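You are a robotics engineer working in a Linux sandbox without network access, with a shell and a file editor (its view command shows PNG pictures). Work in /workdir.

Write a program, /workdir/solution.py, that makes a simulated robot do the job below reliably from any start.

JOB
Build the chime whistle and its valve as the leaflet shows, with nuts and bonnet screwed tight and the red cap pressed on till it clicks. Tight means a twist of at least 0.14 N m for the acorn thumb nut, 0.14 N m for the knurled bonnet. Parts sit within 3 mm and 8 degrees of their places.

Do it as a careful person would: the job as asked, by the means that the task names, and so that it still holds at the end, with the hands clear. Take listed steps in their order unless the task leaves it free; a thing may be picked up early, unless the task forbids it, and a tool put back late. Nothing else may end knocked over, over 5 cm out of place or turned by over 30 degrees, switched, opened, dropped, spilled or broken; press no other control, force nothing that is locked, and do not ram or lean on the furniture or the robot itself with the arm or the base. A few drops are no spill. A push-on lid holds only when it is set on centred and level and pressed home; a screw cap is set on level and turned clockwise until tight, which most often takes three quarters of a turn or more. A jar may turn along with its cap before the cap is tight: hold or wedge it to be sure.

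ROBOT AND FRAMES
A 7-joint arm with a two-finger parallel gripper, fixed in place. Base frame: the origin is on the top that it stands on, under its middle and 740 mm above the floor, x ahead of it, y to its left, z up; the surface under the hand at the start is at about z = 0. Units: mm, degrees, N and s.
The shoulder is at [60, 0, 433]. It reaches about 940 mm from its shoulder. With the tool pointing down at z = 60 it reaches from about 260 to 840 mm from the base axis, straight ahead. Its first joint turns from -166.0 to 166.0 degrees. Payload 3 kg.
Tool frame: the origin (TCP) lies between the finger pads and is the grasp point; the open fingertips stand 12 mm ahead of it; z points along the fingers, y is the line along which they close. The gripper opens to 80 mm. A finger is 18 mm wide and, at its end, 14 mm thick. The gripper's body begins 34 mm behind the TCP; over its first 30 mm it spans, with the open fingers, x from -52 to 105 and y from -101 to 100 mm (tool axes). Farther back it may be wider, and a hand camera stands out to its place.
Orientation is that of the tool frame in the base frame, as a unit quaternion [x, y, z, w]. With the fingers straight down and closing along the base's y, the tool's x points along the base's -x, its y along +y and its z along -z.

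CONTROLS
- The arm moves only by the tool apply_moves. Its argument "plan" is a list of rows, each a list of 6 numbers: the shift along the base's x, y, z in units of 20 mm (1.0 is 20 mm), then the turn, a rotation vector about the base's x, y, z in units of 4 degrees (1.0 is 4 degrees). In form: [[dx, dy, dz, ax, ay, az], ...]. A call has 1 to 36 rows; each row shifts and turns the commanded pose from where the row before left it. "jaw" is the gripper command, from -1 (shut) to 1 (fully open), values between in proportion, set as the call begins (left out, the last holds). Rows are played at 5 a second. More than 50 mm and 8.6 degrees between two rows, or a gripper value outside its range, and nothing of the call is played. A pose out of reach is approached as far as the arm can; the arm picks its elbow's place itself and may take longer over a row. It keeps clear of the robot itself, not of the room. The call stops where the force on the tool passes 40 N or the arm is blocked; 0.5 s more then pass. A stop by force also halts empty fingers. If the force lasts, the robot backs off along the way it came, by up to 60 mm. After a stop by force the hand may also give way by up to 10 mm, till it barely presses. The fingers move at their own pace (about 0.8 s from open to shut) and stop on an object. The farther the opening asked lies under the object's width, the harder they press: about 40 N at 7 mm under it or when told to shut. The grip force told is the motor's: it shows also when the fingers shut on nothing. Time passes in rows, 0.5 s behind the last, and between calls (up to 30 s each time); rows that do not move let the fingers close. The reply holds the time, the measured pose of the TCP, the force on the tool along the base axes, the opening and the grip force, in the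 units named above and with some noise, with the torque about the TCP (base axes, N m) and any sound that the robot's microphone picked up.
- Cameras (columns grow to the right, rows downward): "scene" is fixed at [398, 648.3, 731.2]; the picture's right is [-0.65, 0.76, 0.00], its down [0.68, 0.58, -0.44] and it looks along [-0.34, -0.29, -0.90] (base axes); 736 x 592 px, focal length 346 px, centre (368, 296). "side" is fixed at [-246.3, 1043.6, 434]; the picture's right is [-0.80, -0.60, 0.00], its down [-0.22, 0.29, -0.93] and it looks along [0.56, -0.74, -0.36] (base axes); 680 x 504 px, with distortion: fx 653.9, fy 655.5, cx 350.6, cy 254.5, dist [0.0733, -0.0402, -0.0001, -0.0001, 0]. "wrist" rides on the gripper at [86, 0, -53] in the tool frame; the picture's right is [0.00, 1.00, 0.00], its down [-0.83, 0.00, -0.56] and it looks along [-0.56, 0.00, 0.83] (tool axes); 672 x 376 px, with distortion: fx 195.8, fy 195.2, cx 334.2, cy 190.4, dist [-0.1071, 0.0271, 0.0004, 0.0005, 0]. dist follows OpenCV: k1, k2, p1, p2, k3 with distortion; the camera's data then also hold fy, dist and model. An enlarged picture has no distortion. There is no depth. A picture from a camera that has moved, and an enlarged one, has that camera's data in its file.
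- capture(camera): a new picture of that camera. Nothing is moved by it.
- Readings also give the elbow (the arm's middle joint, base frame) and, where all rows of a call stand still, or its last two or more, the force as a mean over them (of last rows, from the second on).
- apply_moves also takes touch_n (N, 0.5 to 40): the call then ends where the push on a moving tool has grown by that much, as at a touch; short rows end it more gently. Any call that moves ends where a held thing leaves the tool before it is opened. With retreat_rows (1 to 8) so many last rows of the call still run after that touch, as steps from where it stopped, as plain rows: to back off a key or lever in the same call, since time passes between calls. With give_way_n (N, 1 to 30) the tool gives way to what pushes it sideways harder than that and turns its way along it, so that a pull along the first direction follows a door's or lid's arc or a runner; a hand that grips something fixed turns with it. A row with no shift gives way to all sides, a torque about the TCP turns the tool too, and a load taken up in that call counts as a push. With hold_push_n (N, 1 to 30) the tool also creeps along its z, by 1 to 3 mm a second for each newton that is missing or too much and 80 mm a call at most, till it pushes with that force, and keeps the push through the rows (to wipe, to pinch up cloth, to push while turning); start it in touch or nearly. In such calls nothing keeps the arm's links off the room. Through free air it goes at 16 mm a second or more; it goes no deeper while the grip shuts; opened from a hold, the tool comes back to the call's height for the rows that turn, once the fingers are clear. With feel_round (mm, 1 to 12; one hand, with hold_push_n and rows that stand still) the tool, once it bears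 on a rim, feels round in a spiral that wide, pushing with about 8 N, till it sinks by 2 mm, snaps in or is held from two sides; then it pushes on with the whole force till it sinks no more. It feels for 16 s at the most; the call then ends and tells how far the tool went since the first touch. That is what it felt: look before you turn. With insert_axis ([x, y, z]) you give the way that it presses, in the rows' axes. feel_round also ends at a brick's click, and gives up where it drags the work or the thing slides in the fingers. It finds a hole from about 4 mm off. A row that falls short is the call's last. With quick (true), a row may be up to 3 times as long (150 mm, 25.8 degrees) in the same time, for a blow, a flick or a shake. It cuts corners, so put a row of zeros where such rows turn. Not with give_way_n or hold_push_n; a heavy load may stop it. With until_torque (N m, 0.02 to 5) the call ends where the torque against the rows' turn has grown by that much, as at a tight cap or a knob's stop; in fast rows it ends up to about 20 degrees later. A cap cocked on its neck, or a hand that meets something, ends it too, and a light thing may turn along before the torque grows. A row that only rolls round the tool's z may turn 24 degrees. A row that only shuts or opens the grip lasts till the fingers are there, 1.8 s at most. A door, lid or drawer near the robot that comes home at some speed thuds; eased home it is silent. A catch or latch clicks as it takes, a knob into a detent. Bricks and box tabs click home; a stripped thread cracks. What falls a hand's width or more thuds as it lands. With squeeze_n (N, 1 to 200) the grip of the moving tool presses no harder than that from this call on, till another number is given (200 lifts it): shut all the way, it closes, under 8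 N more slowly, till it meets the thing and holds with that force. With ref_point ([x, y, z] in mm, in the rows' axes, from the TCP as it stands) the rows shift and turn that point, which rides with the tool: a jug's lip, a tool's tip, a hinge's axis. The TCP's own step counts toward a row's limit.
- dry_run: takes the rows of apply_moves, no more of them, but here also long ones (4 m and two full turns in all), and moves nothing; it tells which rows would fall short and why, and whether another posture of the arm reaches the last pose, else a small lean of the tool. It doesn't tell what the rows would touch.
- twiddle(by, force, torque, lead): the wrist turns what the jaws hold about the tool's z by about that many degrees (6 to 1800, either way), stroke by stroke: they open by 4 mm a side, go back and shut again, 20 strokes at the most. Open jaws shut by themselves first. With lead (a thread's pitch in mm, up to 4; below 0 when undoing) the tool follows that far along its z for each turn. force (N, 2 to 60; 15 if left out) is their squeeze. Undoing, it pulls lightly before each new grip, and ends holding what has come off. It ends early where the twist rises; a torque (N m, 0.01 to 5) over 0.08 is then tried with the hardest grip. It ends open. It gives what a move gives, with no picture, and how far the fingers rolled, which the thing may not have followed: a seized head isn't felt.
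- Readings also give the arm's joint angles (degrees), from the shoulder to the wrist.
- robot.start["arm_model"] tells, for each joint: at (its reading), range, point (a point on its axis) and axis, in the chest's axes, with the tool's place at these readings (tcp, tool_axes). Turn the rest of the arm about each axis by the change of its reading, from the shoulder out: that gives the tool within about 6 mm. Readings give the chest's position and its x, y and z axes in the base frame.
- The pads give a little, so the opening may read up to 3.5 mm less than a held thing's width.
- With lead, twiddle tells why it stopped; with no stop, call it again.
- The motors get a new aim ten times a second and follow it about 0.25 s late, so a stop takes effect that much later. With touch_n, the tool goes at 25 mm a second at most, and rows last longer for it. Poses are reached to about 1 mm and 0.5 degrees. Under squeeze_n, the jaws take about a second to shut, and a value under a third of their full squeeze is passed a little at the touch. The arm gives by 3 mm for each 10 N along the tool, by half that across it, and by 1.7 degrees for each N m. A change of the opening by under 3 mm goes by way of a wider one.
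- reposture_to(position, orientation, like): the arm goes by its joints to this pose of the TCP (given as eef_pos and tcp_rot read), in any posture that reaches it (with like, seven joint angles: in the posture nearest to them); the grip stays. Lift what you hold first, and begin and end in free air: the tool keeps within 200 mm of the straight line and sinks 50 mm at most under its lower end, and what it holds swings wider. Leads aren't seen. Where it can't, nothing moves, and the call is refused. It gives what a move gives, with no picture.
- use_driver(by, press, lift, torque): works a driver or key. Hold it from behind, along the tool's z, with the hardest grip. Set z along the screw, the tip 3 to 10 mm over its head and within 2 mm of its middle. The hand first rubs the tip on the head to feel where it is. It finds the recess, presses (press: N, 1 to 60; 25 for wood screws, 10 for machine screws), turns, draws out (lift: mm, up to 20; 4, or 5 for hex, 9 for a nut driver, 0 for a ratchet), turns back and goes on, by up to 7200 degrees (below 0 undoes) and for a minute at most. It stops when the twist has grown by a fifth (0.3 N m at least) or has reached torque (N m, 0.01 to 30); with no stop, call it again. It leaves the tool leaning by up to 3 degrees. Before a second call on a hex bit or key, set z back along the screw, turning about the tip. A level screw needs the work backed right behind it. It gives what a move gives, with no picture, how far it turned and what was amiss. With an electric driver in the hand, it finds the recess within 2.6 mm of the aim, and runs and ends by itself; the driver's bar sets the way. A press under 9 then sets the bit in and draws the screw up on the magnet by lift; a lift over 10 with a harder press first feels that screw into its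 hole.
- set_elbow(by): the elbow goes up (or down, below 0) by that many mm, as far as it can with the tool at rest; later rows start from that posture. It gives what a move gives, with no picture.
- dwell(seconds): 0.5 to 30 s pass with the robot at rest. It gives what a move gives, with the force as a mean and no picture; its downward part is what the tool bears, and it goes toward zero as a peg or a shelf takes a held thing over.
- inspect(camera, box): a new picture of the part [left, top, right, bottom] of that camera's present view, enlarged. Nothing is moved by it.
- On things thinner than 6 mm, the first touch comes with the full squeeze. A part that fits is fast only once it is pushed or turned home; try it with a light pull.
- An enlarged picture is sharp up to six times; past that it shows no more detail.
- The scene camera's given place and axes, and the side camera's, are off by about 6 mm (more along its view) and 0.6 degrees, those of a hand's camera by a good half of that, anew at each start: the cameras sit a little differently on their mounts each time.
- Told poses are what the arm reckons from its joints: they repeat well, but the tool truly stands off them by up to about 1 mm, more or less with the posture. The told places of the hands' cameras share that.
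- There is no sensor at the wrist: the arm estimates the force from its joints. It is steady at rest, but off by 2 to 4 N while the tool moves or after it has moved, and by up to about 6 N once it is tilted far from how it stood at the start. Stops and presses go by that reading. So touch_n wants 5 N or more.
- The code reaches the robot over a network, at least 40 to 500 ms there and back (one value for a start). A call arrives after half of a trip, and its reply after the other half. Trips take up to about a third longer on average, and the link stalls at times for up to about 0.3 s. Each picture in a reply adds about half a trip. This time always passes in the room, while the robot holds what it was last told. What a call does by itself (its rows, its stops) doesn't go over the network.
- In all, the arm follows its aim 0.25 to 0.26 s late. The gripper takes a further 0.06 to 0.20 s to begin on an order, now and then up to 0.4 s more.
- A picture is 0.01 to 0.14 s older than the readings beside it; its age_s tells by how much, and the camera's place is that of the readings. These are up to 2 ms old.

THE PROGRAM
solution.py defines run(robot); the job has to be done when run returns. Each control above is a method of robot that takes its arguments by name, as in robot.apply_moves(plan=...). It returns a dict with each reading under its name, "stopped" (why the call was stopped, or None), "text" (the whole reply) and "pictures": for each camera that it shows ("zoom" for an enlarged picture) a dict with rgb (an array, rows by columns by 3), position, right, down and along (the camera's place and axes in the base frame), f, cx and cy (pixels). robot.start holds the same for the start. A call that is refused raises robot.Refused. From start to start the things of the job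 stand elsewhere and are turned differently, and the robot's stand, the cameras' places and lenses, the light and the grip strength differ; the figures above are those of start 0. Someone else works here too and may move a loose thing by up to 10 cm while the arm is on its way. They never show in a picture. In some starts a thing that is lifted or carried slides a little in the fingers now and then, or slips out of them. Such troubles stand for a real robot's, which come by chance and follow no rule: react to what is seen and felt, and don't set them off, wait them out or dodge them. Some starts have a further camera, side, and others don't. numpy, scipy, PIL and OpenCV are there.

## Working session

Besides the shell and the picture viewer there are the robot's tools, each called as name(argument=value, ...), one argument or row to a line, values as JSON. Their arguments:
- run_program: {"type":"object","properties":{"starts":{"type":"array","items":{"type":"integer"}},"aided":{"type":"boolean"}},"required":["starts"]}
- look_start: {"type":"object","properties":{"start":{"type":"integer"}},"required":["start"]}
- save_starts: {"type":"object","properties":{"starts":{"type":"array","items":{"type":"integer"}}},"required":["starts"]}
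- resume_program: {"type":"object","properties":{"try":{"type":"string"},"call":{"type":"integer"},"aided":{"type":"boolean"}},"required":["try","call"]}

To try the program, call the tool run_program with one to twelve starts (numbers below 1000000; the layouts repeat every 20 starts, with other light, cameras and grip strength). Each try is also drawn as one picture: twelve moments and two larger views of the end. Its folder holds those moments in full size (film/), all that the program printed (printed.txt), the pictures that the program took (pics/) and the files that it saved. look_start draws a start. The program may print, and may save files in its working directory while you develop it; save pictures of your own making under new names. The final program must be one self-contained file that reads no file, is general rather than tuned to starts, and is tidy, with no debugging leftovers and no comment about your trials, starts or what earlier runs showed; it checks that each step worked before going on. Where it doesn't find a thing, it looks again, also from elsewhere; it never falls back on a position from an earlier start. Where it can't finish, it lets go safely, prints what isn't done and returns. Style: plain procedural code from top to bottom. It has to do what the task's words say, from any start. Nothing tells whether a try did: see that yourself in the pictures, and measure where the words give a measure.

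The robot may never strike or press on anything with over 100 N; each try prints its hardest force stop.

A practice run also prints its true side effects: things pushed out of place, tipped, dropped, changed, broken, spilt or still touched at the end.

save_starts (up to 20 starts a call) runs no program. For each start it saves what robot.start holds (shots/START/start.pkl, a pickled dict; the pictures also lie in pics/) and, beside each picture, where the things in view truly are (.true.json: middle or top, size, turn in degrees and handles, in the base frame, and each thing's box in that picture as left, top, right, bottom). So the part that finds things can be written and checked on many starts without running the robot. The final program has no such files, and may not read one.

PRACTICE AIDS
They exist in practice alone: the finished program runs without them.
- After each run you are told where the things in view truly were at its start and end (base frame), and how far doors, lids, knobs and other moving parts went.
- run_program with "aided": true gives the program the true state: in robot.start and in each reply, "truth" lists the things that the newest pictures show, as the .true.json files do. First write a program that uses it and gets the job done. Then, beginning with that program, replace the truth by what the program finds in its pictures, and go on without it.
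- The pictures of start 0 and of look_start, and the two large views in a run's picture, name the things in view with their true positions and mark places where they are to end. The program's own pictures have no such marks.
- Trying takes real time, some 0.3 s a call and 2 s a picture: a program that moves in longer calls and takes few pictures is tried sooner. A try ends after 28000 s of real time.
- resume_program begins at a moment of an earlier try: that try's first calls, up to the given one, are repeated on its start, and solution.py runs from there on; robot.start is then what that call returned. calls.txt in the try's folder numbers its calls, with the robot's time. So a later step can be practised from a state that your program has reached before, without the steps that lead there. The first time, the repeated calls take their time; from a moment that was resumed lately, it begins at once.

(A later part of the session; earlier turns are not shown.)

```bash
cd /workdir && cat src/50_motion.py src/55_survey.py
```

```text
# ---------------------------------------------------------------- moving and looking

class Trouble(Exception):
    """A step did not go as planned."""


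class NoWay(Trouble):
    """No way was found for a move, and nothing has moved."""


def note(cell, reply):
    cell['p'], cell['R'] = np.array(reply['eef_pos'], float), Rotation.from_quat(reply['tcp_rot']).as_matrix()
    cell['joints'], cell['opening'] = np.array(reply['joint angles'], float), reply['opening']
    cell['aim'], cell['gripping'] = (cell['p'], cell['R']), reply['grasp_force'] > 5


def send(cell, control, **arguments):
    """Calls a control, takes its readings in, and notices when a held part has gone."""
    try:
        reply = getattr(cell['robot'], control)(**arguments)
    except cell['robot'].Refused as reason:
        raise NoWay(f'{control} was refused ({reason})')
    cell['clicked'] |= any(sound in str(reply.get('heard')) for sound in ('snap', 'click'))
    if 'eef_pos' in reply:
        note(cell, reply)
        hold = cell['held']
        if hold is not None and cell['opening'] < 1.5:
            cell['held'], cell['lost'] = None, (hold['name'], cell['p'])
            raise Trouble(f"the {hold['name']} slipped out of the fingers")
        if hold is not None and not hold.get('unsure') and abs(cell['opening'] - hold['gap']) > 2.5:
            hold['unsure'] = True
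            raise Trouble(f"the {hold['name']} has shifted in the fingers")
    return reply


def slide(cell, p, R=None, speed=120.0, rest=1, **options):
    """Moves the tool along a straight line, at about speed mm/s, and lets it come to rest."""
    start, start_R = cell['aim']
    R = start_R if R is None else R
    shift, twist = p - start, spin_of(R @ start_R.T)
    count = int(np.clip(np.ceil(max(np.linalg.norm(shift) * 5 / speed, np.linalg.norm(twist) / 8)), 1, 36 - rest))
    row = np.concatenate([shift / 20, twist / 4]) / count
    reply = send(cell, 'apply_moves', plan=[row.tolist()] * count + [[0.0] * 6] * rest, **options)
    if not reply['stopped'] and np.linalg.norm(cell['p'] - p) < 5:
        cell['aim'] = p, R
    elif "row's line" in (reply['stopped'] or ''):
        cell['aim'] = start + unit(shift) * np.dot(cell['p'] - start, unit(shift)), R
    return reply


def go(cell, p, R=None, speed=120.0, **options):
    """A straight move through free air that has to arrive."""
    reply = slide(cell, p, R, speed, **options)
    if not reply['stopped'] and 3 < np.linalg.norm(cell['p'] - p) < 8:
        cell['aim'] = cell['p'], cell['aim'][1]
        reply = slide(cell, p, R, speed, **options)
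    if reply['stopped'] or np.linalg.norm(cell['p'] - p) > 3:
        raise Trouble(f"a move fell short ({reply['stopped']})")


def set_jaws(cell, opening, **options):
    return slide(cell, *cell['aim'], rest=0, jaw=float(np.clip(opening / 40 - 1, -1, 1)), **options)


def carried(cell, p, R):
    return np.zeros((0, 3)) if cell['held'] is None else p + surface(cell['held']) @ R.T


def lowest(cell, p, R):
    """The height of the lowest point of the hand and of what it holds."""
    return np.vstack([p + hand_model(80)[1] @ R.T, carried(cell, p, R)])[:, 2].min()


def pose_is_clear(cell, room, p, R, margin):
    load = carried(cell, p, R)[::5]
    if len(load) and min(block_distance(room, load).min(), cdist(load, room[1][::3]).min(initial=99)) < margin:
        return False
    return hand_clearance(room, p, R, cell['opening']) > margin


def sweep_is_clear(cell, room, first, last, floor=100, margin=14):
    """Whether the hand stays above a floor, and all stays clear, as the joints go from one posture to another."""
    postures = np.linspace(first, last, int(np.abs(last - first).max() / min(5, margin / 2)) + 3)
    origins, frames = forward(postures)
    return arm_clearance(room, postures).min() > 0 and all(
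        lowest(cell, p, R) > floor and pose_is_clear(cell, room, p, R, margin) for p, R in zip(origins[1:, -1], frames[1:, -1]))


def raised(cell, room, p, R, posture, height):
    """A place in the open from which nothing of the hand hangs below height, reached from p on a free line,
    and the posture there; or None."""
    rise = height - lowest(cell, p, R)
    if rise < 10 and pose_is_clear(cell, room, p, R, 16):
        return p, posture
    inward = heading(SHOULDER - p)
    for slant, side in [(0, 0)] + [(slant, side) for slant in (22, 48) for side in (180, 0, 120, -120, 60, -60)]:
        top = p + max(rise, 40) * pointing(inward + side, slant) / np.cos(np.radians(slant))
        after = posture_after(room, posture, top, R) if pose_is_clear(cell, room, top, R, 16) else None
        if after is not None and after[3] > 28 and all(pose_is_clear(cell, room, q, R, 0) for q in np.linspace(p, top, 6)[1:]):
            return top, after
    return None


def freed(cell, room, p, R, posture, height):
    """As raised, but where no straight line will do, gives no place and a posture to go to by the joints."""
    found = raised(cell, room, p, R, posture, height)
    if found is None and pose_is_clear(cell, room, p, R, 6):
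        others = posture + np.random.default_rng(0).normal(size=(2000, 7)) * [22, 14, 22, 12, 25, 18, 25]
        others = others[np.all((others > LIMITS[:, 0]) & (others < LIMITS[:, 1]), 1)]
        places, frames = (column[:, -1] for column in forward(others))
        up = places[:, 2] + (hand_model(80)[1] @ frames[:, 2].T).min(0) > height + 15
        for k in np.flatnonzero(up)[np.argsort(np.linalg.norm(others[up] - posture, axis=1))[:30]]:
            if (lowest(cell, places[k], frames[k]) > height and pose_is_clear(cell, room, places[k], frames[k], 16)
                    and sweep_is_clear(cell, room, posture, others[k], lowest(cell, p, R) - 3, 6)):
                return None, others[k]
    return found


def swing(cell, posture):
    """Goes to a posture by the joints, in stretches that stay close to the way that was checked."""
    first = cell['joints']
    done, stretch = 0.0, 1 / max(1, np.ceil(np.max(np.abs(posture - first) / [65, 50, 70, 50, 90, 70, 200])))
    while done < 0.999:
        like = first + min(done + stretch, 1) * (posture - first)
        origins, frames = forward(like)
        try:
            reply = send(cell, 'reposture_to', position=origins[-1].tolist(), like=like.tolist(),
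                         orientation=Rotation.from_matrix(frames[-1]).as_quat().tolist())
        except NoWay:
            if stretch * np.abs(posture - first).max() > 12:
                stretch /= 2
                continue
            reply = slide(cell, origins[-1], frames[-1], rest=0)
        if reply['stopped']:
            raise Trouble(f"the arm was stopped ({reply['stopped']})")
        done, cell['aim'] = done + stretch, (origins[-1], frames[-1])


def route(cell, room, p, R, posture):
    """A way by the joints from a place above the hand to one above a pose: both places and the postures on it."""
    for lifted in (raised, freed):
        starts, ends = ([found for height in (110, 180, 250, 330) if (found := lifted(cell, room, *pose, height))]
                        for pose in ((cell['p'], cell['R'], cell['joints']), (p, R, posture)))
        for shares in ((), (0.5,), (0.1, 0.9), (0, 1)):
            for k in range(max(len(starts), len(ends)) if starts and ends else 0):
                (start, first), (end, last) = starts[min(k, len(starts) - 1)], ends[min(k, len(ends) - 1)]
                stops = [first] + [TUCKED + (first + share * (last - first)) * [1, 0, 0, 0, 0, 0, 1] for share in shares] + [last]
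                if all(sweep_is_clear(cell, room, a, b) for a, b in zip(stops, stops[1:])):
                    return start, end, stops[start is not None:] + [posture] * (end is None)
    raise NoWay('no free way there')


def travel(cell, p, R, posture, rest=2, opening=None):
    """Goes up, across above everything, and down to a pose in free air, setting the fingers at the last."""
    room = room_of(cell)
    jaws = {} if opening is None else dict(jaw=opening / 40 - 1)
    if np.trace(R.T @ cell['R']) > 2.9 and np.linalg.norm(p - cell['p']) < 120:
        after = posture_after(room, cell['joints'], p, R)
        if after is not None and np.abs(posture - after).max() < 12 and all(
                pose_is_clear(cell, room, q, R, 8) for q in np.linspace(cell['p'], p, 6)[1:]):
            return go(cell, p, R, speed=160, rest=2, **jaws)
    start, end, stops = route(cell, room, p, R, posture)
    if start is not None and np.linalg.norm(start - cell['p']) > 5:
        slide(cell, start, speed=160, rest=0)
    for stop in stops:
        swing(cell, stop)
    if rest or end is not None and np.linalg.norm(end - p) > 5:
        go(cell, p, R, speed=160, rest=rest, **jaws)


def camera_at(cell, p, R):
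    """The wrist camera as it would stand with the tool at a pose."""
    offset, axes = cell['mount']
    return correct(dict(cell['lens'], told_p=p + R @ offset, told_R=axes @ R.T, tool=(p, R, cell['opening'])), cell['error'])


def photograph(cell, box=None):
    if box is None:
        view = as_view(send(cell, 'capture', camera='wrist')['pictures']['wrist'])
    else:
        view = as_view(send(cell, 'inspect', camera='wrist', box=[int(round(v)) for v in box])['pictures']['zoom'])
    offset, axes = cell['mount']
    R = view['told_R'].T @ axes
    view['tool'] = (view['told_p'] - R @ offset, R, cell['opening'])
    return correct(view, cell['error'])


def look_at(cell, points, pad):
    """An enlarged picture from the wrist of the points and pad mm around them."""
    pixels = project(camera_at(cell, cell['p'], cell['R']), (points[:, None] + pad * np.vstack([np.eye(3), -np.eye(3)])).reshape(-1, 3))
    size = np.array(cell['lens']['rgb'].shape[1::-1])
    low = np.clip(pixels.min(0), 0, size - 40)
    return photograph(cell, [*low, *np.clip(pixels.max(0), low + 40, size)])
# ---------------------------------------------------------------- surveying the table

def look_around(cell, azimuths, reach):
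    """Wide pictures from high above the table."""
    views = []
    for azimuth in sorted(azimuths, reverse=heading(cell['p'] - SHOULDER) > 0):
        p, R = SHOULDER * [1, 1, 0] + turn(2, azimuth) @ [reach, 0, 430], tool_frame(azimuth + 180, 14)
        swing(cell, posture_for(room_of(cell), p, R, cell['joints'])[0])
        views.append(photograph(cell))
    return views


def manifold_points(cell):
    return placed(cell['manifold'], np.vstack([corners(*PLATE), list(STUDS.values())]))


def calibrate(cell):
    """Measures the manifold from several sides, and with it how the camera sits on the hand."""
    pose, room, views = cell['manifold'], room_of(cell), []
    outline_points = np.vstack([manifold_points(cell), placed(pose, [(92, 0, 140)])])
    for side, along in ((90, 0), (180, -70), (180, 70), (270, 0))[::1 if cell['joints'][6] < -45 else -1]:
        R = tool_frame(heading(pose - SHOULDER) + side)
        for z in (205, 245, 290):
            p = placed(pose, [along, 0, z]) + 15 * R[:, 0]
            found = posture_for(room, p, R, cell['joints'])
            if found and hand_clearance(room, p, R, 80) > 22:
                travel(cell, p, R, found[0])
                views.append(look_at(cell, outline_points, 14))
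                break
    fits = [fit_manifold(cell, views, pose + [0, 0, flip], [6, 6, 3, 0.01, 3, 3, 8, 0.4, 0.4, 0.4], [10, 8, 6, 4, 3, 2, 1.5, 1, 0.7, 0.5, 0.4])
            for flip in (0, 180)]
    values, support, _ = max(fits, key=lambda fit: fit[1])
    if support < 0.45:
        raise Trouble('the manifold could not be measured')
    cell['manifold'], cell['error'] = values[:3], values[4:]


def survey_furniture(cell):
    """Finds the manifold, the leaflet, the wall and the boards."""
    views = []
    for azimuths, reach in (((-60, 0, 60), 350), ((-90, -30, 30, 90), 400)):
        views += look_around(cell, azimuths, reach)
        cell['green'] = table_colour(views)
        cell['manifold'] = find_manifold(cell, views, near(SHOULDER, 850), 0.7)
        if cell['manifold'] is not None:
            break
    else:
        raise Trouble('the manifold was not found')
    find_furniture(cell, views)
    calibrate(cell)
    for view in views:
        correct(view, cell['error'])
    if cell['leaflet'] is not None:
        cell['leaflet'] = fit_leaflet(views, cell['leaflet'], [7, 5, 3, 2])
    cell['boards'] = [fit_board(views, board, [8, 8, 3], [8, 5, 3, 2, 1.5]) for board in cell['boards']]
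    return views


def specks(cell, views):
    """A map of where wide pictures show small things of the parts' colours."""
    tint = np.minimum(sum(from_above(cell, views, colour, 15) for colour in COLOURS), 1)
    beside = box_distance(relative(cell['manifold'], np.dstack([MAP, np.zeros(MAP.shape[:2])])), *PLATE) > 12
    return (0.02 + cv2.morphologyEx(tint, cv2.MORPH_TOPHAT, disc(13)) * cv2.erode(cell['table'], disc(7))) * beside


def in_sight(room, spot, eye):
    """Whether neither the furniture nor the robot's own column stands between a spot and the eye."""
    ray = spot + np.linspace(0.12, 0.9, 24)[:, None] * (eye - spot)
    return block_distance(room, ray).min() > 3 and np.linalg.norm((ray - SHOULDER)[:, :2], axis=1).min() > 110


def stand_over(cell, spot, distance):
    """Brings the camera to look aslant at a spot, from a side that it has not yet been seen from."""
    room, ways = room_of(cell), []
    earlier = [eye - spot for target, eye in cell['looks'] if np.linalg.norm(target - spot) < 130]
    for azimuth in heading(spot - SHOULDER) + np.arange(0, 360, 30):
        for slant in (28, 15, 42):
            R, eye = tool_frame(azimuth, 18 - slant), spot + distance * pointing(azimuth, slant)
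            p = eye - R @ cell['mount'][0]
            if in_sight(room, spot, eye) and hand_clearance(room, p, R, 80) > 20:
                found = posture_for(room, p, R, cell['joints'], 0.006)
                if found and found[1] < 12:
                    repeats = sum(3 * np.exp(-angle_between(eye - spot, other) / 25) for other in earlier)
                    ways.append((found[1] + abs(slant - 28) / 12 + repeats, p, R, found[0]))
    for _, p, R, posture in sorted(ways, key=lambda way: way[0])[:4]:
        try:
            travel(cell, p, R, posture, rest=0)
        except NoWay:
            continue
        cell['looks'].append((spot, p + R @ cell['mount'][0]))
        return True
    return False


def merge(cell, part):
    """Enters a newly seen part, unless one that was seen better stands in its place."""
    rivals = [other for other in cell['loose'] if overlap(part, other)]
    if all(other['merit'] < part['merit'] for other in rivals):
        cell['loose'] = [other for other in cell['loose'] if not overlap(part, other)] + [part]


def overlap(part, other):
    cores = [thing['foot'] + np.linspace(0.15, 0.85, 7)[:, None] * SHAPES[thing['name']]['height'] * thing['axis'] for thing in (part, other)]
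    return cdist(*cores).min() < 0.33 * sum(SHAPES[thing['name']]['grips'][0][1] for thing in (part, other)) + 2


def explain(cell, view):
    """Lays a picture out, forgets the parts that have gone from it and strikes out those surely in it."""
    cell['boards'] = [fit_board([view], board, [3, 3, 0.3], [3, 2, 1.5, 1]) for board in cell['boards']]
    flat, kept = flatten(cell, view), []
    for part in cell['loose']:
        seen, filled, _ = coverage(flat, part) if in_picture(view, project(view, middle(part)), -150) else (0, 1, 0)
        if seen < 0.7 or filled > 0.55 * SHAPES[part['name']]['filled']:
            kept += [part]
    cell['loose'], flat['shown'] = kept, flat['known'].copy()
    for part in kept:
        if part['merit'] > SURE and in_picture(view, project(view, middle(part)), -150):
            account_for(flat, part)
    return flat


def examine(cell, box):
    """Looks at a part of the camera's field, and closely at whatever is new there. Gives a map of what was seen."""
    flat = explain(cell, photograph(cell, box))
    for colour in COLOURS:
        for blob in blobs(flat, colour)[:9]:
            if (blob * flat['known']).sum() > 0.5 * blob.sum():
                spots = flat['origin'] + np.argwhere(blob)[::5, ::-1]
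                close = explain(cell, look_at(cell, np.column_stack([spots, np.zeros(len(spots))]), 30))
                for part in parts_in(cell, close):
                    if part['seen'] > 0.6:
                        merge(cell, part)
                    if part['seen'] > 0.85:
                        account_for(flat, part)
    return sample(cv2.blur(flat['shown'], (31, 31)), MAP - flat['origin'])


def missing(cell, names):
    """Whether any part of these names is still to be found. Where one is, doubles become doubtful."""
    known = [part['name'] for part in cell['built'] + [part for part in cell['loose'] if part['merit'] > SURE]]
    spare = {name: known.count(name) - sum(step['name'] == name for step in STEPS) for name in SHAPES}
    if all(spare[name] >= 0 for name in names):
        return False
    for part in cell['loose']:
        if spare[part['name']] > 0:
            part['merit'] = min(part['merit'], SURE)
    return True


def search(cell, names, interest, looks):
    """Looks over the table, where it is of most interest first, until the named parts are accounted for."""
    table = cell['table'] * near(SHOULDER, 900) * ~near(SHOULDER, 110)
    interest, first = interest * table, len(cell['looks'])
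    for _ in range(looks):
        if not missing(cell, names):
            return
        worth = cv2.GaussianBlur(interest, (0, 0), 80 / MAP_STEP) * table
        doubt = 0.6 * worth.max()
        for part in cell['loose']:
            tries = sum(np.linalg.norm(spot - part['foot']) < 60 for spot, _ in cell['looks'][first:])
            worth += (SURE - 0.2 < part['merit'] <= SURE) * doubt * 0.4 ** tries * near(part['foot'], 8)
        spot = np.append(MAP.reshape(-1, 2)[worth.argmax()], 15)
        seen = examine(cell, TILE) if stand_over(cell, spot, 350) else 0
        interest = interest * (1 - 0.9 * seen) * (1 - 0.5 * near(spot, 100))
```

```bash
cd /workdir && cat src/60_plan.py src/65_take.py
```

```text
# ---------------------------------------------------------------- planning grasps

STANDING_LEANS = (0, 10, -12, 20, -20, 27, -27, 34, -33, 41, 48, 60)
UPTURNED_LEANS = (154, 157, 161, 168, 180, -136, -145)


def crowding(clearance):
    return 3 * np.exp(-clearance / 2.5)


def hold_of(name, lean, grip, aside, ahead):
    """A part in the tool frame, gripped at a height up its axis that lies aside and ahead mm off the TCP."""
    axis, pivot = tool_frame(0, lean)[2], np.array([aside, 0.0, ahead])
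    return dict(name=name, axis=axis, foot=pivot - grip[0] * axis, width=grip[1], pivot=pivot)


def lean_of(hold):
    return np.degrees(np.arctan2(hold['axis'][0], -hold['axis'][2]))


def fits_hand(hold):
    boxes = hand_model(int(np.ceil(hold['width'])))[0]
    gaps = box_distance(surface(hold)[:, None], boxes[:, 0], boxes[:, 1]).min(0)
    return gaps[:2].min() > -0.4 and gaps[2:].min() > 1.5


def upright_frame(hold, azimuth):
    """The tool's orientation that makes a held part stand upright, the camera towards azimuth."""
    R = tool_frame(azimuth, lean_of(hold))
    return spin(np.degrees(np.cross(R @ hold['axis'], UP))) @ R


def hidden_by_hand(view, hold, points):
    p, R, _ = view['tool']
    hidden = behind_hand(view, points)
    return hidden if hold is None else hidden | behind_part(SHAPES[hold['name']], p + R @ hold['foot'], R @ hold['axis'], points, view['p'])


def viewpoint(cell, room, hold, R, step):
    """A place near a step's seat from which the wrist camera sees it past the fingers and the held part."""
    tip = placed(cell['manifold'], step['over'])
    around = tip + corners((-7, -7, -min(10, step['bare'])), (7, 7, 0))
    forwards, above = unit(np.cross(UP, R[:, 1])), tip - R @ hold['foot']
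    for up, back in ((22, 0), (22, 18), (38, 0), (25, 40), (50, 20), (30, 65), (60, 45), (25, -30), (50, -40), (80, 0), (90, 50), (90, -50)):
        p = above + up * UP - back * forwards
        view = dict(camera_at(cell, p, R), tool=(p, R, hold['width']))
        if in_picture(view, project(view, around), 25).all() and not hidden_by_hand(view, hold, around).any():
            load = p + surface(hold) @ R.T
            ray = tip + np.arange(25, 120, 6)[:, None] * unit(view['p'] - tip)
            if min(hand_clearance(room, p, R, 40), cdist(np.vstack([load[::3], ray]), room[1]).min(), block_distance(room, load).min()) > 8:
                return [above + up * UP, p]
    return None


def plan_placing(cell, room, hold, step):
    """The best way to bring a held part down on its seat, or None."""
    opening = hold['width'] + 8
    tip = placed(cell['manifold'], step['over'])
    drops = np.arange(0, step['drop'] + 1, 2)
    stud = hold['foot'] + (step['over'][2] - step['home'] - np.add.outer(drops, np.arange(0, 60, 2)))[..., None] * hold['axis']
    palm = hand_model(int(np.ceil(opening)))[0][6:]
    drops = drops[box_distance(stud[:, :, None], palm[:, 0], palm[:, 1]).min((1, 2)) > 3][:6]
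    ways = {}
    for k in range(24):
        azimuth = cell['manifold'][2] + 15 * k - 5
        R = upright_frame(hold, azimuth)
        home = tip * [1, 1, 0] + step['home'] * UP - R @ hold['foot']
        for drop in drops:
            if hand_clearance(room, home + drop * UP, R, opening) > (0.5 if drop == drops[-1] else 2.5):
                clearance = min(hand_clearance(room, home + (drop + up) * UP, R, opening) for up in (0, 15, 35, 60))
                found = clearance > 0.5 and posture_for(room, home + drop * UP, R, cell['joints'])
                if found:
                    cost = found[1] + crowding(clearance) + drop / 40 + tried_before(cell, home, R)
                    ways[k] = dict(cost=cost, azimuth=azimuth, drop=drop, R=R, home=home, found=found)
                break
    if 'tight' in step:
        for k, way in ways.items():
            clockwise = next(n for n in range(1, 10) if n == 9 or (k - n) % 24 not in ways)
            way['cost'] += 0.3 * (9 - min(clockwise, (LIMITS[6, 1] - way['found'][0][6]) / 15))
    best = None
    for way in sorted(ways.values(), key=lambda way: way['cost']):
        if best and best['cost'] < way['cost'] + 0.5:
            break
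        places = viewpoint(cell, room, hold, way['R'], step)
        found = places and posture_for(room, way['home'] + way['drop'] * UP, way['R'], cell['joints'], onward=places)
        high = found and raised(dict(cell, held=hold, opening=hold['width']), room, places[1], way['R'], found[0], 170)
        if high and (best is None or way['cost'] + found[1] - way['found'][1] < best['cost']):
            best = dict(way, cost=way['cost'] + found[1] - way['found'][1], view=places[1], high=high)
    return best


def tried_before(cell, p, R):
    """A cost for doing again what has not worked."""
    return sum(2.0 for q, S in cell['tried'] if np.linalg.norm(p - q) < 25 and np.trace(R.T @ S) > 2.75)


def grasps(part, makeshift):
    """The ways to take hold of a part, the handiest first: cost, key, hold and the tool's orientation.
    Makeshift ones, from end to end, will do for moving it only."""
    name, shape, tilt = part['name'], SHAPES[part['name']], angle_between(part['axis'], UP)
    lying = turn(2, heading(part['axis'])) @ turn(1, tilt)
    leans = STANDING_LEANS if tilt < 8 else UPTURNED_LEANS if tilt > 160 else range(-128 if makeshift else -72, 130, 8)
    found = []
    for lean in leans:
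        frames = lying @ tool_frame(np.arange(0, 360, 15), lean)
        slant, roll = np.degrees(np.arccos(-frames[:, 2, 2].clip(-1, 1))), np.degrees(np.arcsin(np.abs(frames[:, 2, 1]).clip(0, 1)))
        usable = (slant < 66) & (roll < 35)
        corner = [(5.5 * np.sign(lean * (tilt - abs(lean))), 8)] * int(45 < tilt < 135)
        for rank, grip in enumerate(shape['grips']):
            for aside, ahead in [(0, 0), (0, 3), (0, 6), (0, 8)] + corner:
                hold = hold_of(name, lean, grip, aside, ahead)
                if usable.any() and fits_hand(hold):
                    cost = abs(lean) / (25 if lean > 0 else 15) + (slant / 35) ** 2 + (roll / 18) ** 2 + 0.4 * rank + (ahead / 7) ** 2
                    cost += abs(aside) / 4 + 0.15 * abs(lean - 154) * (tilt > 160 and lean > 0)
                    found += [(c, (lean, grip, aside, ahead), hold, R) for c, R in zip(cost[usable], frames[usable])]
    if makeshift and abs(tilt - 90) < 12 and shape['height'] < 62:
        for side in (90, -90):
            for R in lying @ turn(1, -90) @ tool_frame(side, np.array([0, 12, -12, 24, -24, 33, 42, 50])):
                for ahead in (0, 4, 8):
                    axis = part['axis'] @ R
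                    hold = dict(name=name, axis=axis, foot=ahead * UP - axis * shape['height'] / 2, width=shape['height'], pivot=ahead * UP)
                    found += [(7 + 3 * R[2, 2] + (ahead / 7) ** 2 + 3 * (shape['kind'] == 'bell'), 'ends', hold, R)] * int(fits_hand(hold))
    return sorted(found, key=lambda grasp: grasp[0])


def plan_pick(cell, part, step, pegs=True):
    """The best grasp of a loose part, or None. With a step, the grasp also lets it be put on its seat."""
    room = room_of(cell, part, pegs)
    best, placings = None, {}
    for base, key, hold, R in grasps(part, step is None):
        if best and base > 0.4 * best['cost'] + 0.6 * best['base'] - 0.2:
            break
        if key in placings and placings[key] is None:
            continue
        p = part['foot'] - R @ hold['foot']
        way = unit(UP - R[:, 2]) if R[2, 2] > -0.9 else UP
        for spare in (16, 8):
            clearance = hand_clearance(room, p, R, hold['width'] + spare)
            if clearance > 3:
                break
        cost = base + crowding(clearance) + (16 - spare) / 16 + tried_before(cell, p, R)
        if clearance < 0.6 or (best and cost > best['cost']):
            continue
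        if min(hand_clearance(room, p + d * way, R, hold['width'] + spare) for d in (12, 30, HOVER)) < 0.6:
            continue
        high = posture_for(room, p, R, cell['joints'], onward=[p + HOVER * way])
        if not high:
            continue
        ray = np.linspace(middle(part), p + HOVER * way + R @ cell['mount'][0], 16)[2:]
        cost += high[1] + 2 * ramp(min(cdist(ray, room[1]).min(), block_distance(room, ray).min() + 6), 16, 4)
        way_out = not (best and cost > best['cost']) and freed(dict(cell, held=hold, opening=hold['width']), room, p + HOVER * way, R, high[0], 110)
        if not way_out:
            continue
        cost += 2 * (way_out[0] is None)
        if key not in placings:
            placings[key] = plan_placing(cell, room, hold, step) if step else dict(cost=0)
        if placings[key] and (best is None or cost + placings[key]['cost'] < best['cost']):
            best = dict(cost=cost + placings[key]['cost'], base=base, hold=hold, key=key, p=p, R=R, way=way, opening=hold['width'] + spare, posture=high[0])
    return best or (plan_pick(cell, part, step, False) if pegs and ground_under(cell, middle(part)) > 0 else None)


def plan_setting_down(cell, tilt):
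    """Where and how to put the held part down on free ground, its axis at tilt from upright; or None."""
    hold, room = cell['held'], room_of(cell)
    spots = MAP[::5, ::5][cv2.erode(cell['table'], disc(49))[::5, ::5] > 0]
    spots = np.array([np.append(spot, ground_under(cell, np.append(spot, 0))) for spot in spots[np.abs(np.linalg.norm(spots - SHOULDER[:2], axis=1) - 470) < 170]])
    free = np.minimum(cdist(spots[:, :2], room[1][::3, :2]).min(1), block_distance(room, spots + 70 * UP) + 60 * (block_distance(room, spots + 70 * UP) > 58))
    for board in cell['boards']:
        free = np.minimum(free, 2 * np.abs(box_distance(relative(board, spots)[:, :2], *BOARD[:, :2])))
    tool_tilt = min(((lean_of(hold) + side * tilt + 180) % 360 - 180 for side in (1, -1)), key=lambda angle: abs(angle - 12))
    tool_tilt *= abs(hold['axis'][1]) < 0.7
    ways = []
    for spot in spots[np.argsort(np.linalg.norm(spots - cell['p'], axis=1) / 8 - np.minimum(free, 110))[:12]]:
        for azimuth in range(0, 360, 30):
            R = tool_frame(azimuth, tool_tilt)
            p = resting(hold['name'], spot, R @ hold['axis'], spot[2])['foot'] - R @ hold['foot']
            fall = next((up for up in range(0, 30, 2) if hand_clearance(room, p + up * UP, R, hold['width'] + 10) > 0.6), None)
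            high = fall is not None and posture_for(room, p + fall * UP, R, cell['joints'], onward=[p + (fall + HOVER) * UP])
            if high:
                ways.append(dict(cost=high[1] + fall / 2 + tried_before(cell, p, R), p=p + fall * UP, R=R, posture=high[0], spot=spot))
        if len(ways) > 5:
            break
    return min(ways, key=lambda way: way['cost'], default=None)


def swung(p, R, centre, angle):
    """A tool pose turned clockwise about the vertical line through a centre."""
    return centre + turn(2, -angle) @ (p - centre), turn(2, -angle) @ R


def turning_room(room, p, R, centre, opening, posture, way):
    """How far the hand can turn about a vertical line, clockwise (way 1) or back (-1), and its posture then."""
    for angle in range(5, 330, 5):
        q, S = swung(p, R, centre, way * angle)
        after = posture + np.eye(7)[6] * 5 * way if R[2, 2] < -0.9995 else posture_after(room, posture, q, S)
        if after is None or not LIMITS[6, 0] + 6 < after[6] < LIMITS[6, 1] - 6 or hand_clearance(room, q, S, opening) < 2:
            break
        posture = after
    return angle - 5, posture


def plan_strokes(cell, step):
    """The hand's pose at the start of the longest screwing stroke that there is room for, or None."""
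    room, opening, best = room_of(cell), SHAPES[step['name']]['grips'][0][1] + 7, None
    for tilt in (0, -8, -13, -18, 15, 30):
        for height in step['grip']:
            centre = placed(cell['manifold'], step['over'] * [1, 1, 0] + (step['tight'] + height) * UP)
            for azimuth in (heading(centre - SHOULDER) + 180, cell['manifold'][2], cell['manifold'][2] + 180):
                R = tool_frame(azimuth, tilt)
                p = centre - 6 * UP - 6 * R[:, 2]
                high = hand_clearance(room, p, R, opening) > 2 and posture_for(room, p, R, cell['joints'], onward=[p + 50 * UP])
                low = posture_after(room, high[0], p, R) if high else None
                if low is None:
                    continue
                (ahead, _), (back, posture) = (turning_room(room, p, R, centre, opening, low, way) for way in (1, -1))
                p, R = swung(p, R, centre, -back)
                worth = (ahead + back) * (1 - abs(tilt) / 80) * (1 - (height - step['grip'][0]) / 50) / (1 + tried_before(cell, p, R) / 10)
                posture = posture_after(room, posture, p + 50 * UP, R)
                if posture is not None and (best is None or worth > best['worth']):
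                    best = dict(worth=worth, span=ahead + back, pose=(p, R), centre=centre, posture=posture, opening=opening)
                if best and best['worth'] > 240:
                    return best
        if best and best['span'] > 90:
            break
    return best
# ---------------------------------------------------------------- taking a part

def rise(cell, height=120):
    """Lifts the hand straight up, slowly at first, until nothing of it hangs below height or the arm gets cramped."""
    p, R = cell['aim']
    slide(cell, p + 20 * UP, R, speed=50, rest=0)
    ups = np.arange(max(height - lowest(cell, p, R), 25), 24, -15)
    slide(cell, p + next((up for up in ups if track(cell['joints'], p + up * UP, R) is not None), 25) * UP, rest=2)


def look_for(cell, name, spot):
    """Searches for a part that is not where it was: first round a spot, then all over the table."""
    away = np.linalg.norm(MAP - spot[:2], axis=2)
    search(cell, [name], np.exp(-(away / 120) ** 2) + 0.15 * np.exp(-away / 250), 4)
    if missing(cell, [name]) and not any(part['name'] == name and part['merit'] > SURE - 0.15 for part in cell['loose']):
        rise(cell, 250)
        search(cell, [name], specks(cell, look_around(cell, (-70, 0, 70), 350)) + 0.1 * np.exp(-away / 250), 9)


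def confirm(cell, part):
    """Looks closely at a loose part. Gives it as it is seen now, or None if it is not there."""
    cell['loose'] = [other for other in cell['loose'] if other is not part]
    flat = explain(cell, look_at(cell, surface(part), 20))
    fits = [settle(cell, flat, part['name'], part['axis'], middle(part) * [1, 1, 0], spans) for spans in ((3, 2) + FINE_SPANS[:5], FINE_SPANS[1:5])]
    expected = max(fits, key=lambda fit: fit['likeness'])
    if expected['likeness'] > SURE + 0.15 and expected['seen'] > 0.15:
        found = [dict(expected, merit=expected['likeness'])]
    else:
        found = [new for new in parts_in(cell, flat) if new['seen'] > 0.6]
        found += [dict(expected, merit=expected['likeness'] - 0.05)] * (int(expected['likeness'] > SURE - 0.1 and expected['seen'] > 0.15))
    for new in found:
        merge(cell, new)
    same = [new for new in cell['loose'] if any(new is other for other in found) and new['name'] == part['name'] and new['merit'] > SURE - 0.15]
    return min(same, key=lambda new: np.linalg.norm(middle(new) - middle(part)), default=None)


def approach(cell, part, step):
    """Brings the hand over a part and checks that it is as expected. Gives the part and its grasp."""
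    for _ in range(4):
        plan = plan_pick(cell, part, step)
        if plan is None:
            return part, None
        cell['tried'].append((plan['p'], plan['R']))
        try:
            travel(cell, plan['p'] + HOVER * plan['way'], plan['R'], plan['posture'], opening=plan['opening'])
        except NoWay:
            continue
        seen = confirm(cell, part)
        if seen is None:
            cell['lost'] = part['name'], middle(part)
            raise Trouble(f"the {part['name']} is not where it was")
        R = spin(np.degrees(np.cross(part['axis'], seen['axis']))) @ plan['R']
        p = seen['foot'] - R @ plan['hold']['foot']
        alike = angle_between(part['axis'], seen['axis']) < 9 and np.linalg.norm(p - plan['p']) < 9
        if alike and hand_clearance(room_of(cell, seen, False), p, R, plan['opening']) > 0:
            return seen, dict(plan, p=p, R=R)
        part = seen
        cell['tried'].pop()
    raise Trouble(f"the {part['name']} could not be approached")


def fit_held(view, hold, spans):
    """Fits the held part to a picture, in the tool frame."""
    p, R, _ = view['tool']
    part, support = fit_part([view], dict(hold, foot=p + R @ hold['foot'], axis=R @ hold['axis']), [2, 0.4, 2, 0.2, 2, 0.2], spans, R)
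    return dict(hold, foot=(part['foot'] - p) @ R, axis=part['axis'] @ R, support=support)


def take(cell, part, plan):
    """Grips a part, notes how it looks in the fingers, and lifts it."""
    go(cell, plan['p'] + 16 * plan['way'], plan['R'], rest=0)
    slide(cell, plan['p'], speed=25, rest=2, touch_n=10)
    short = np.linalg.norm(cell['p'] - plan['p'])
    if short < 2.5:
        set_jaws(cell, 0)
    cell['loose'] = [other for other in cell['loose'] if other is not part]
    if short >= 2.5 or not -3.5 < cell['opening'] - plan['hold']['width'] < 1.5:
        set_jaws(cell, plan['opening'])
        slide(cell, cell['p'] + 50 * plan['way'])
        cell['lost'] = part['name'], middle(part)
        raise Trouble(f"the {part['name']} was not gripped")
    hold = dict(plan['hold'], foot=(part['foot'] - cell['p']) @ cell['R'], axis=part['axis'] @ cell['R'], gap=cell['opening'])
    view = look_at(cell, surface(part), 9)
    hold['look'] = fit_held(view, hold, FINE_SPANS)
    # The camera tells a sideways offset well, and one across its line of sight only for a leaning part.
    offset = middle(hold['look']) - middle(hold)
    across = unit(np.cross([0, 1, 0], middle(hold) - cell['mount'][0]))
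    if hold['look']['support'] > 0.4:
        hold['foot'] = hold['foot'] + offset * [0, 1, 0] + across * np.dot(across, offset) * (abs(np.dot(across, hold['axis'])) < 0.5)
    cell['held'] = hold
    go(cell, plan['p'] + HOVER * plan['way'], rest=0)


def check_hold(cell):
    """Looks whether the held part has slid in the fingers, and allows for it. Tells by how many mm."""
    hold = cell['held']
    before, view = hold['look'], look_at(cell, carried(cell, cell['p'], cell['R']), 9)
    now = fit_held(view, before, FINE_SPANS)
    if now['support'] < 0.8 * before['support']:
        p, R, _ = view['tool']
        for pitch in (0, -12, 12, -28, 28):
            guess = dict(before, foot=hold['pivot'] + turn(1, pitch) @ (before['foot'] - hold['pivot']), axis=turn(1, pitch) @ before['axis'])
            shift = best_shift(view, *outline(SHAPES[hold['name']], p + R @ guess['foot'], R @ guess['axis'], view['p']), 8) @ R
            for way in (hold['axis'], np.cross([0, 1, 0], hold['axis'])):
                across = unit(np.cross([0, 1, 0], middle(hold) - cell['mount'][0]))
                slid = way * np.dot(shift, across) / np.copysign(max(abs(np.dot(way, across)), 0.4), np.dot(way, across))
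                other = fit_held(view, dict(guess, foot=guess['foot'] + slid), (2.5, 2) + FINE_SPANS)
                now = other if other['support'] > now['support'] + 0.05 else now
    if now['support'] < 0.55 * before['support']:
        hold['unsure'] = True
        raise Trouble(f"the {hold['name']} has shifted in the fingers")
    slid = np.abs(surface(now) - surface(before)).max()
    if slid > 0.8:
        hold.update(foot=hold['foot'] + now['foot'] - before['foot'], axis=unit(hold['axis'] + now['axis'] - before['axis']), look=now)
    return slid


def let_go(cell, spare=8):
    hold, cell['held'] = cell['held'], None
    set_jaws(cell, max(hold['width'], cell['opening']) + spare)


def set_down(cell, tilt):
    """Puts the held part down on free ground and finds out how it has come to rest."""
    name, plan = cell['held']['name'], plan_setting_down(cell, tilt)
    if plan is None:
        raise NoWay(f'no room to put the {name} down')
    cell['tried'].append((plan['p'], plan['R']))
    travel(cell, plan['p'] + HOVER * UP, plan['R'], plan['posture'], rest=0)
    go(cell, plan['p'] + 15 * UP, plan['R'], rest=0)
    slide(cell, plan['p'], speed=25, touch_n=8)
    let_go(cell, 10)
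    rise(cell)
    cell['lost'] = name, plan['spot']


def lay_aside(cell, part):
    """Moves a part to free ground; one that stands on its head is laid on its side. Tells whether it could."""
    part, plan = approach(cell, part, None)
    if plan is not None:
        take(cell, part, plan)
        tilt = angle_between(part['axis'], UP)
        set_down(cell, 90 if tilt > 160 else tilt)
    return plan is not None


def hemmed_in(cell, part):
    """Whether a part close to the manifold would be out of the hand's reach by the time that its turn comes."""
    due = max(k for k, step in enumerate(STEPS) if step['name'] == part['name'])
    if len(cell['built']) >= min(due, 9) or part['merit'] <= SURE or box_distance(relative(cell['manifold'], middle(part)), *BAR) > 220:
        return False
    if 'hemmed in' not in part:
        upright = part['axis'][2] > 0.99
        built = [dict(name=step['name'], axis=UP, foot=step['over'] * [1, 1, 0] + [0, side * upright, step['home']]) for step in STEPS[:due] for side in (-4, 4)]
        loose = [other for other in cell['loose'] if any(step['name'] == other['name'] for step in STEPS[due:])]
        part['hemmed in'] = plan_pick(dict(cell, built=built, loose=loose), part, None if upright else STEPS[due]) is None
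    return part['hemmed in']


def fetch(cell, step):
    """Takes a step's part so that it can be put on, or else moves a part that is badly placed."""
    name = step['name']
    for part in cell['loose']:
        if hemmed_in(cell, part) and lay_aside(cell, part):
            return
    candidates = [part for part in cell['loose'] if part['name'] == name]
    if not candidates:
        cell['lost'] = name, placed(cell['manifold'], np.zeros(3))
        raise Trouble(f'the {name} is not in sight')
    candidates.sort(key=lambda part: min(part['merit'], SURE + 0.1) + 0.1 * part['axis'][2] - np.linalg.norm(part['foot'] - cell['p']) / 1e4)
    for part in [other for other in candidates[::-1] if other['merit'] > SURE] or candidates[-1:]:
        part, plan = approach(cell, part, step)
        if plan is not None:
            return take(cell, part, plan)
    nearby = sorted(cell['loose'], key=lambda other: np.linalg.norm(middle(other) - middle(part)))
    if not any(lay_aside(cell, other) for other in nearby[:4] if np.linalg.norm(middle(other) - middle(part)) < 130):
        raise Trouble(f'the {name} cannot be taken')
```

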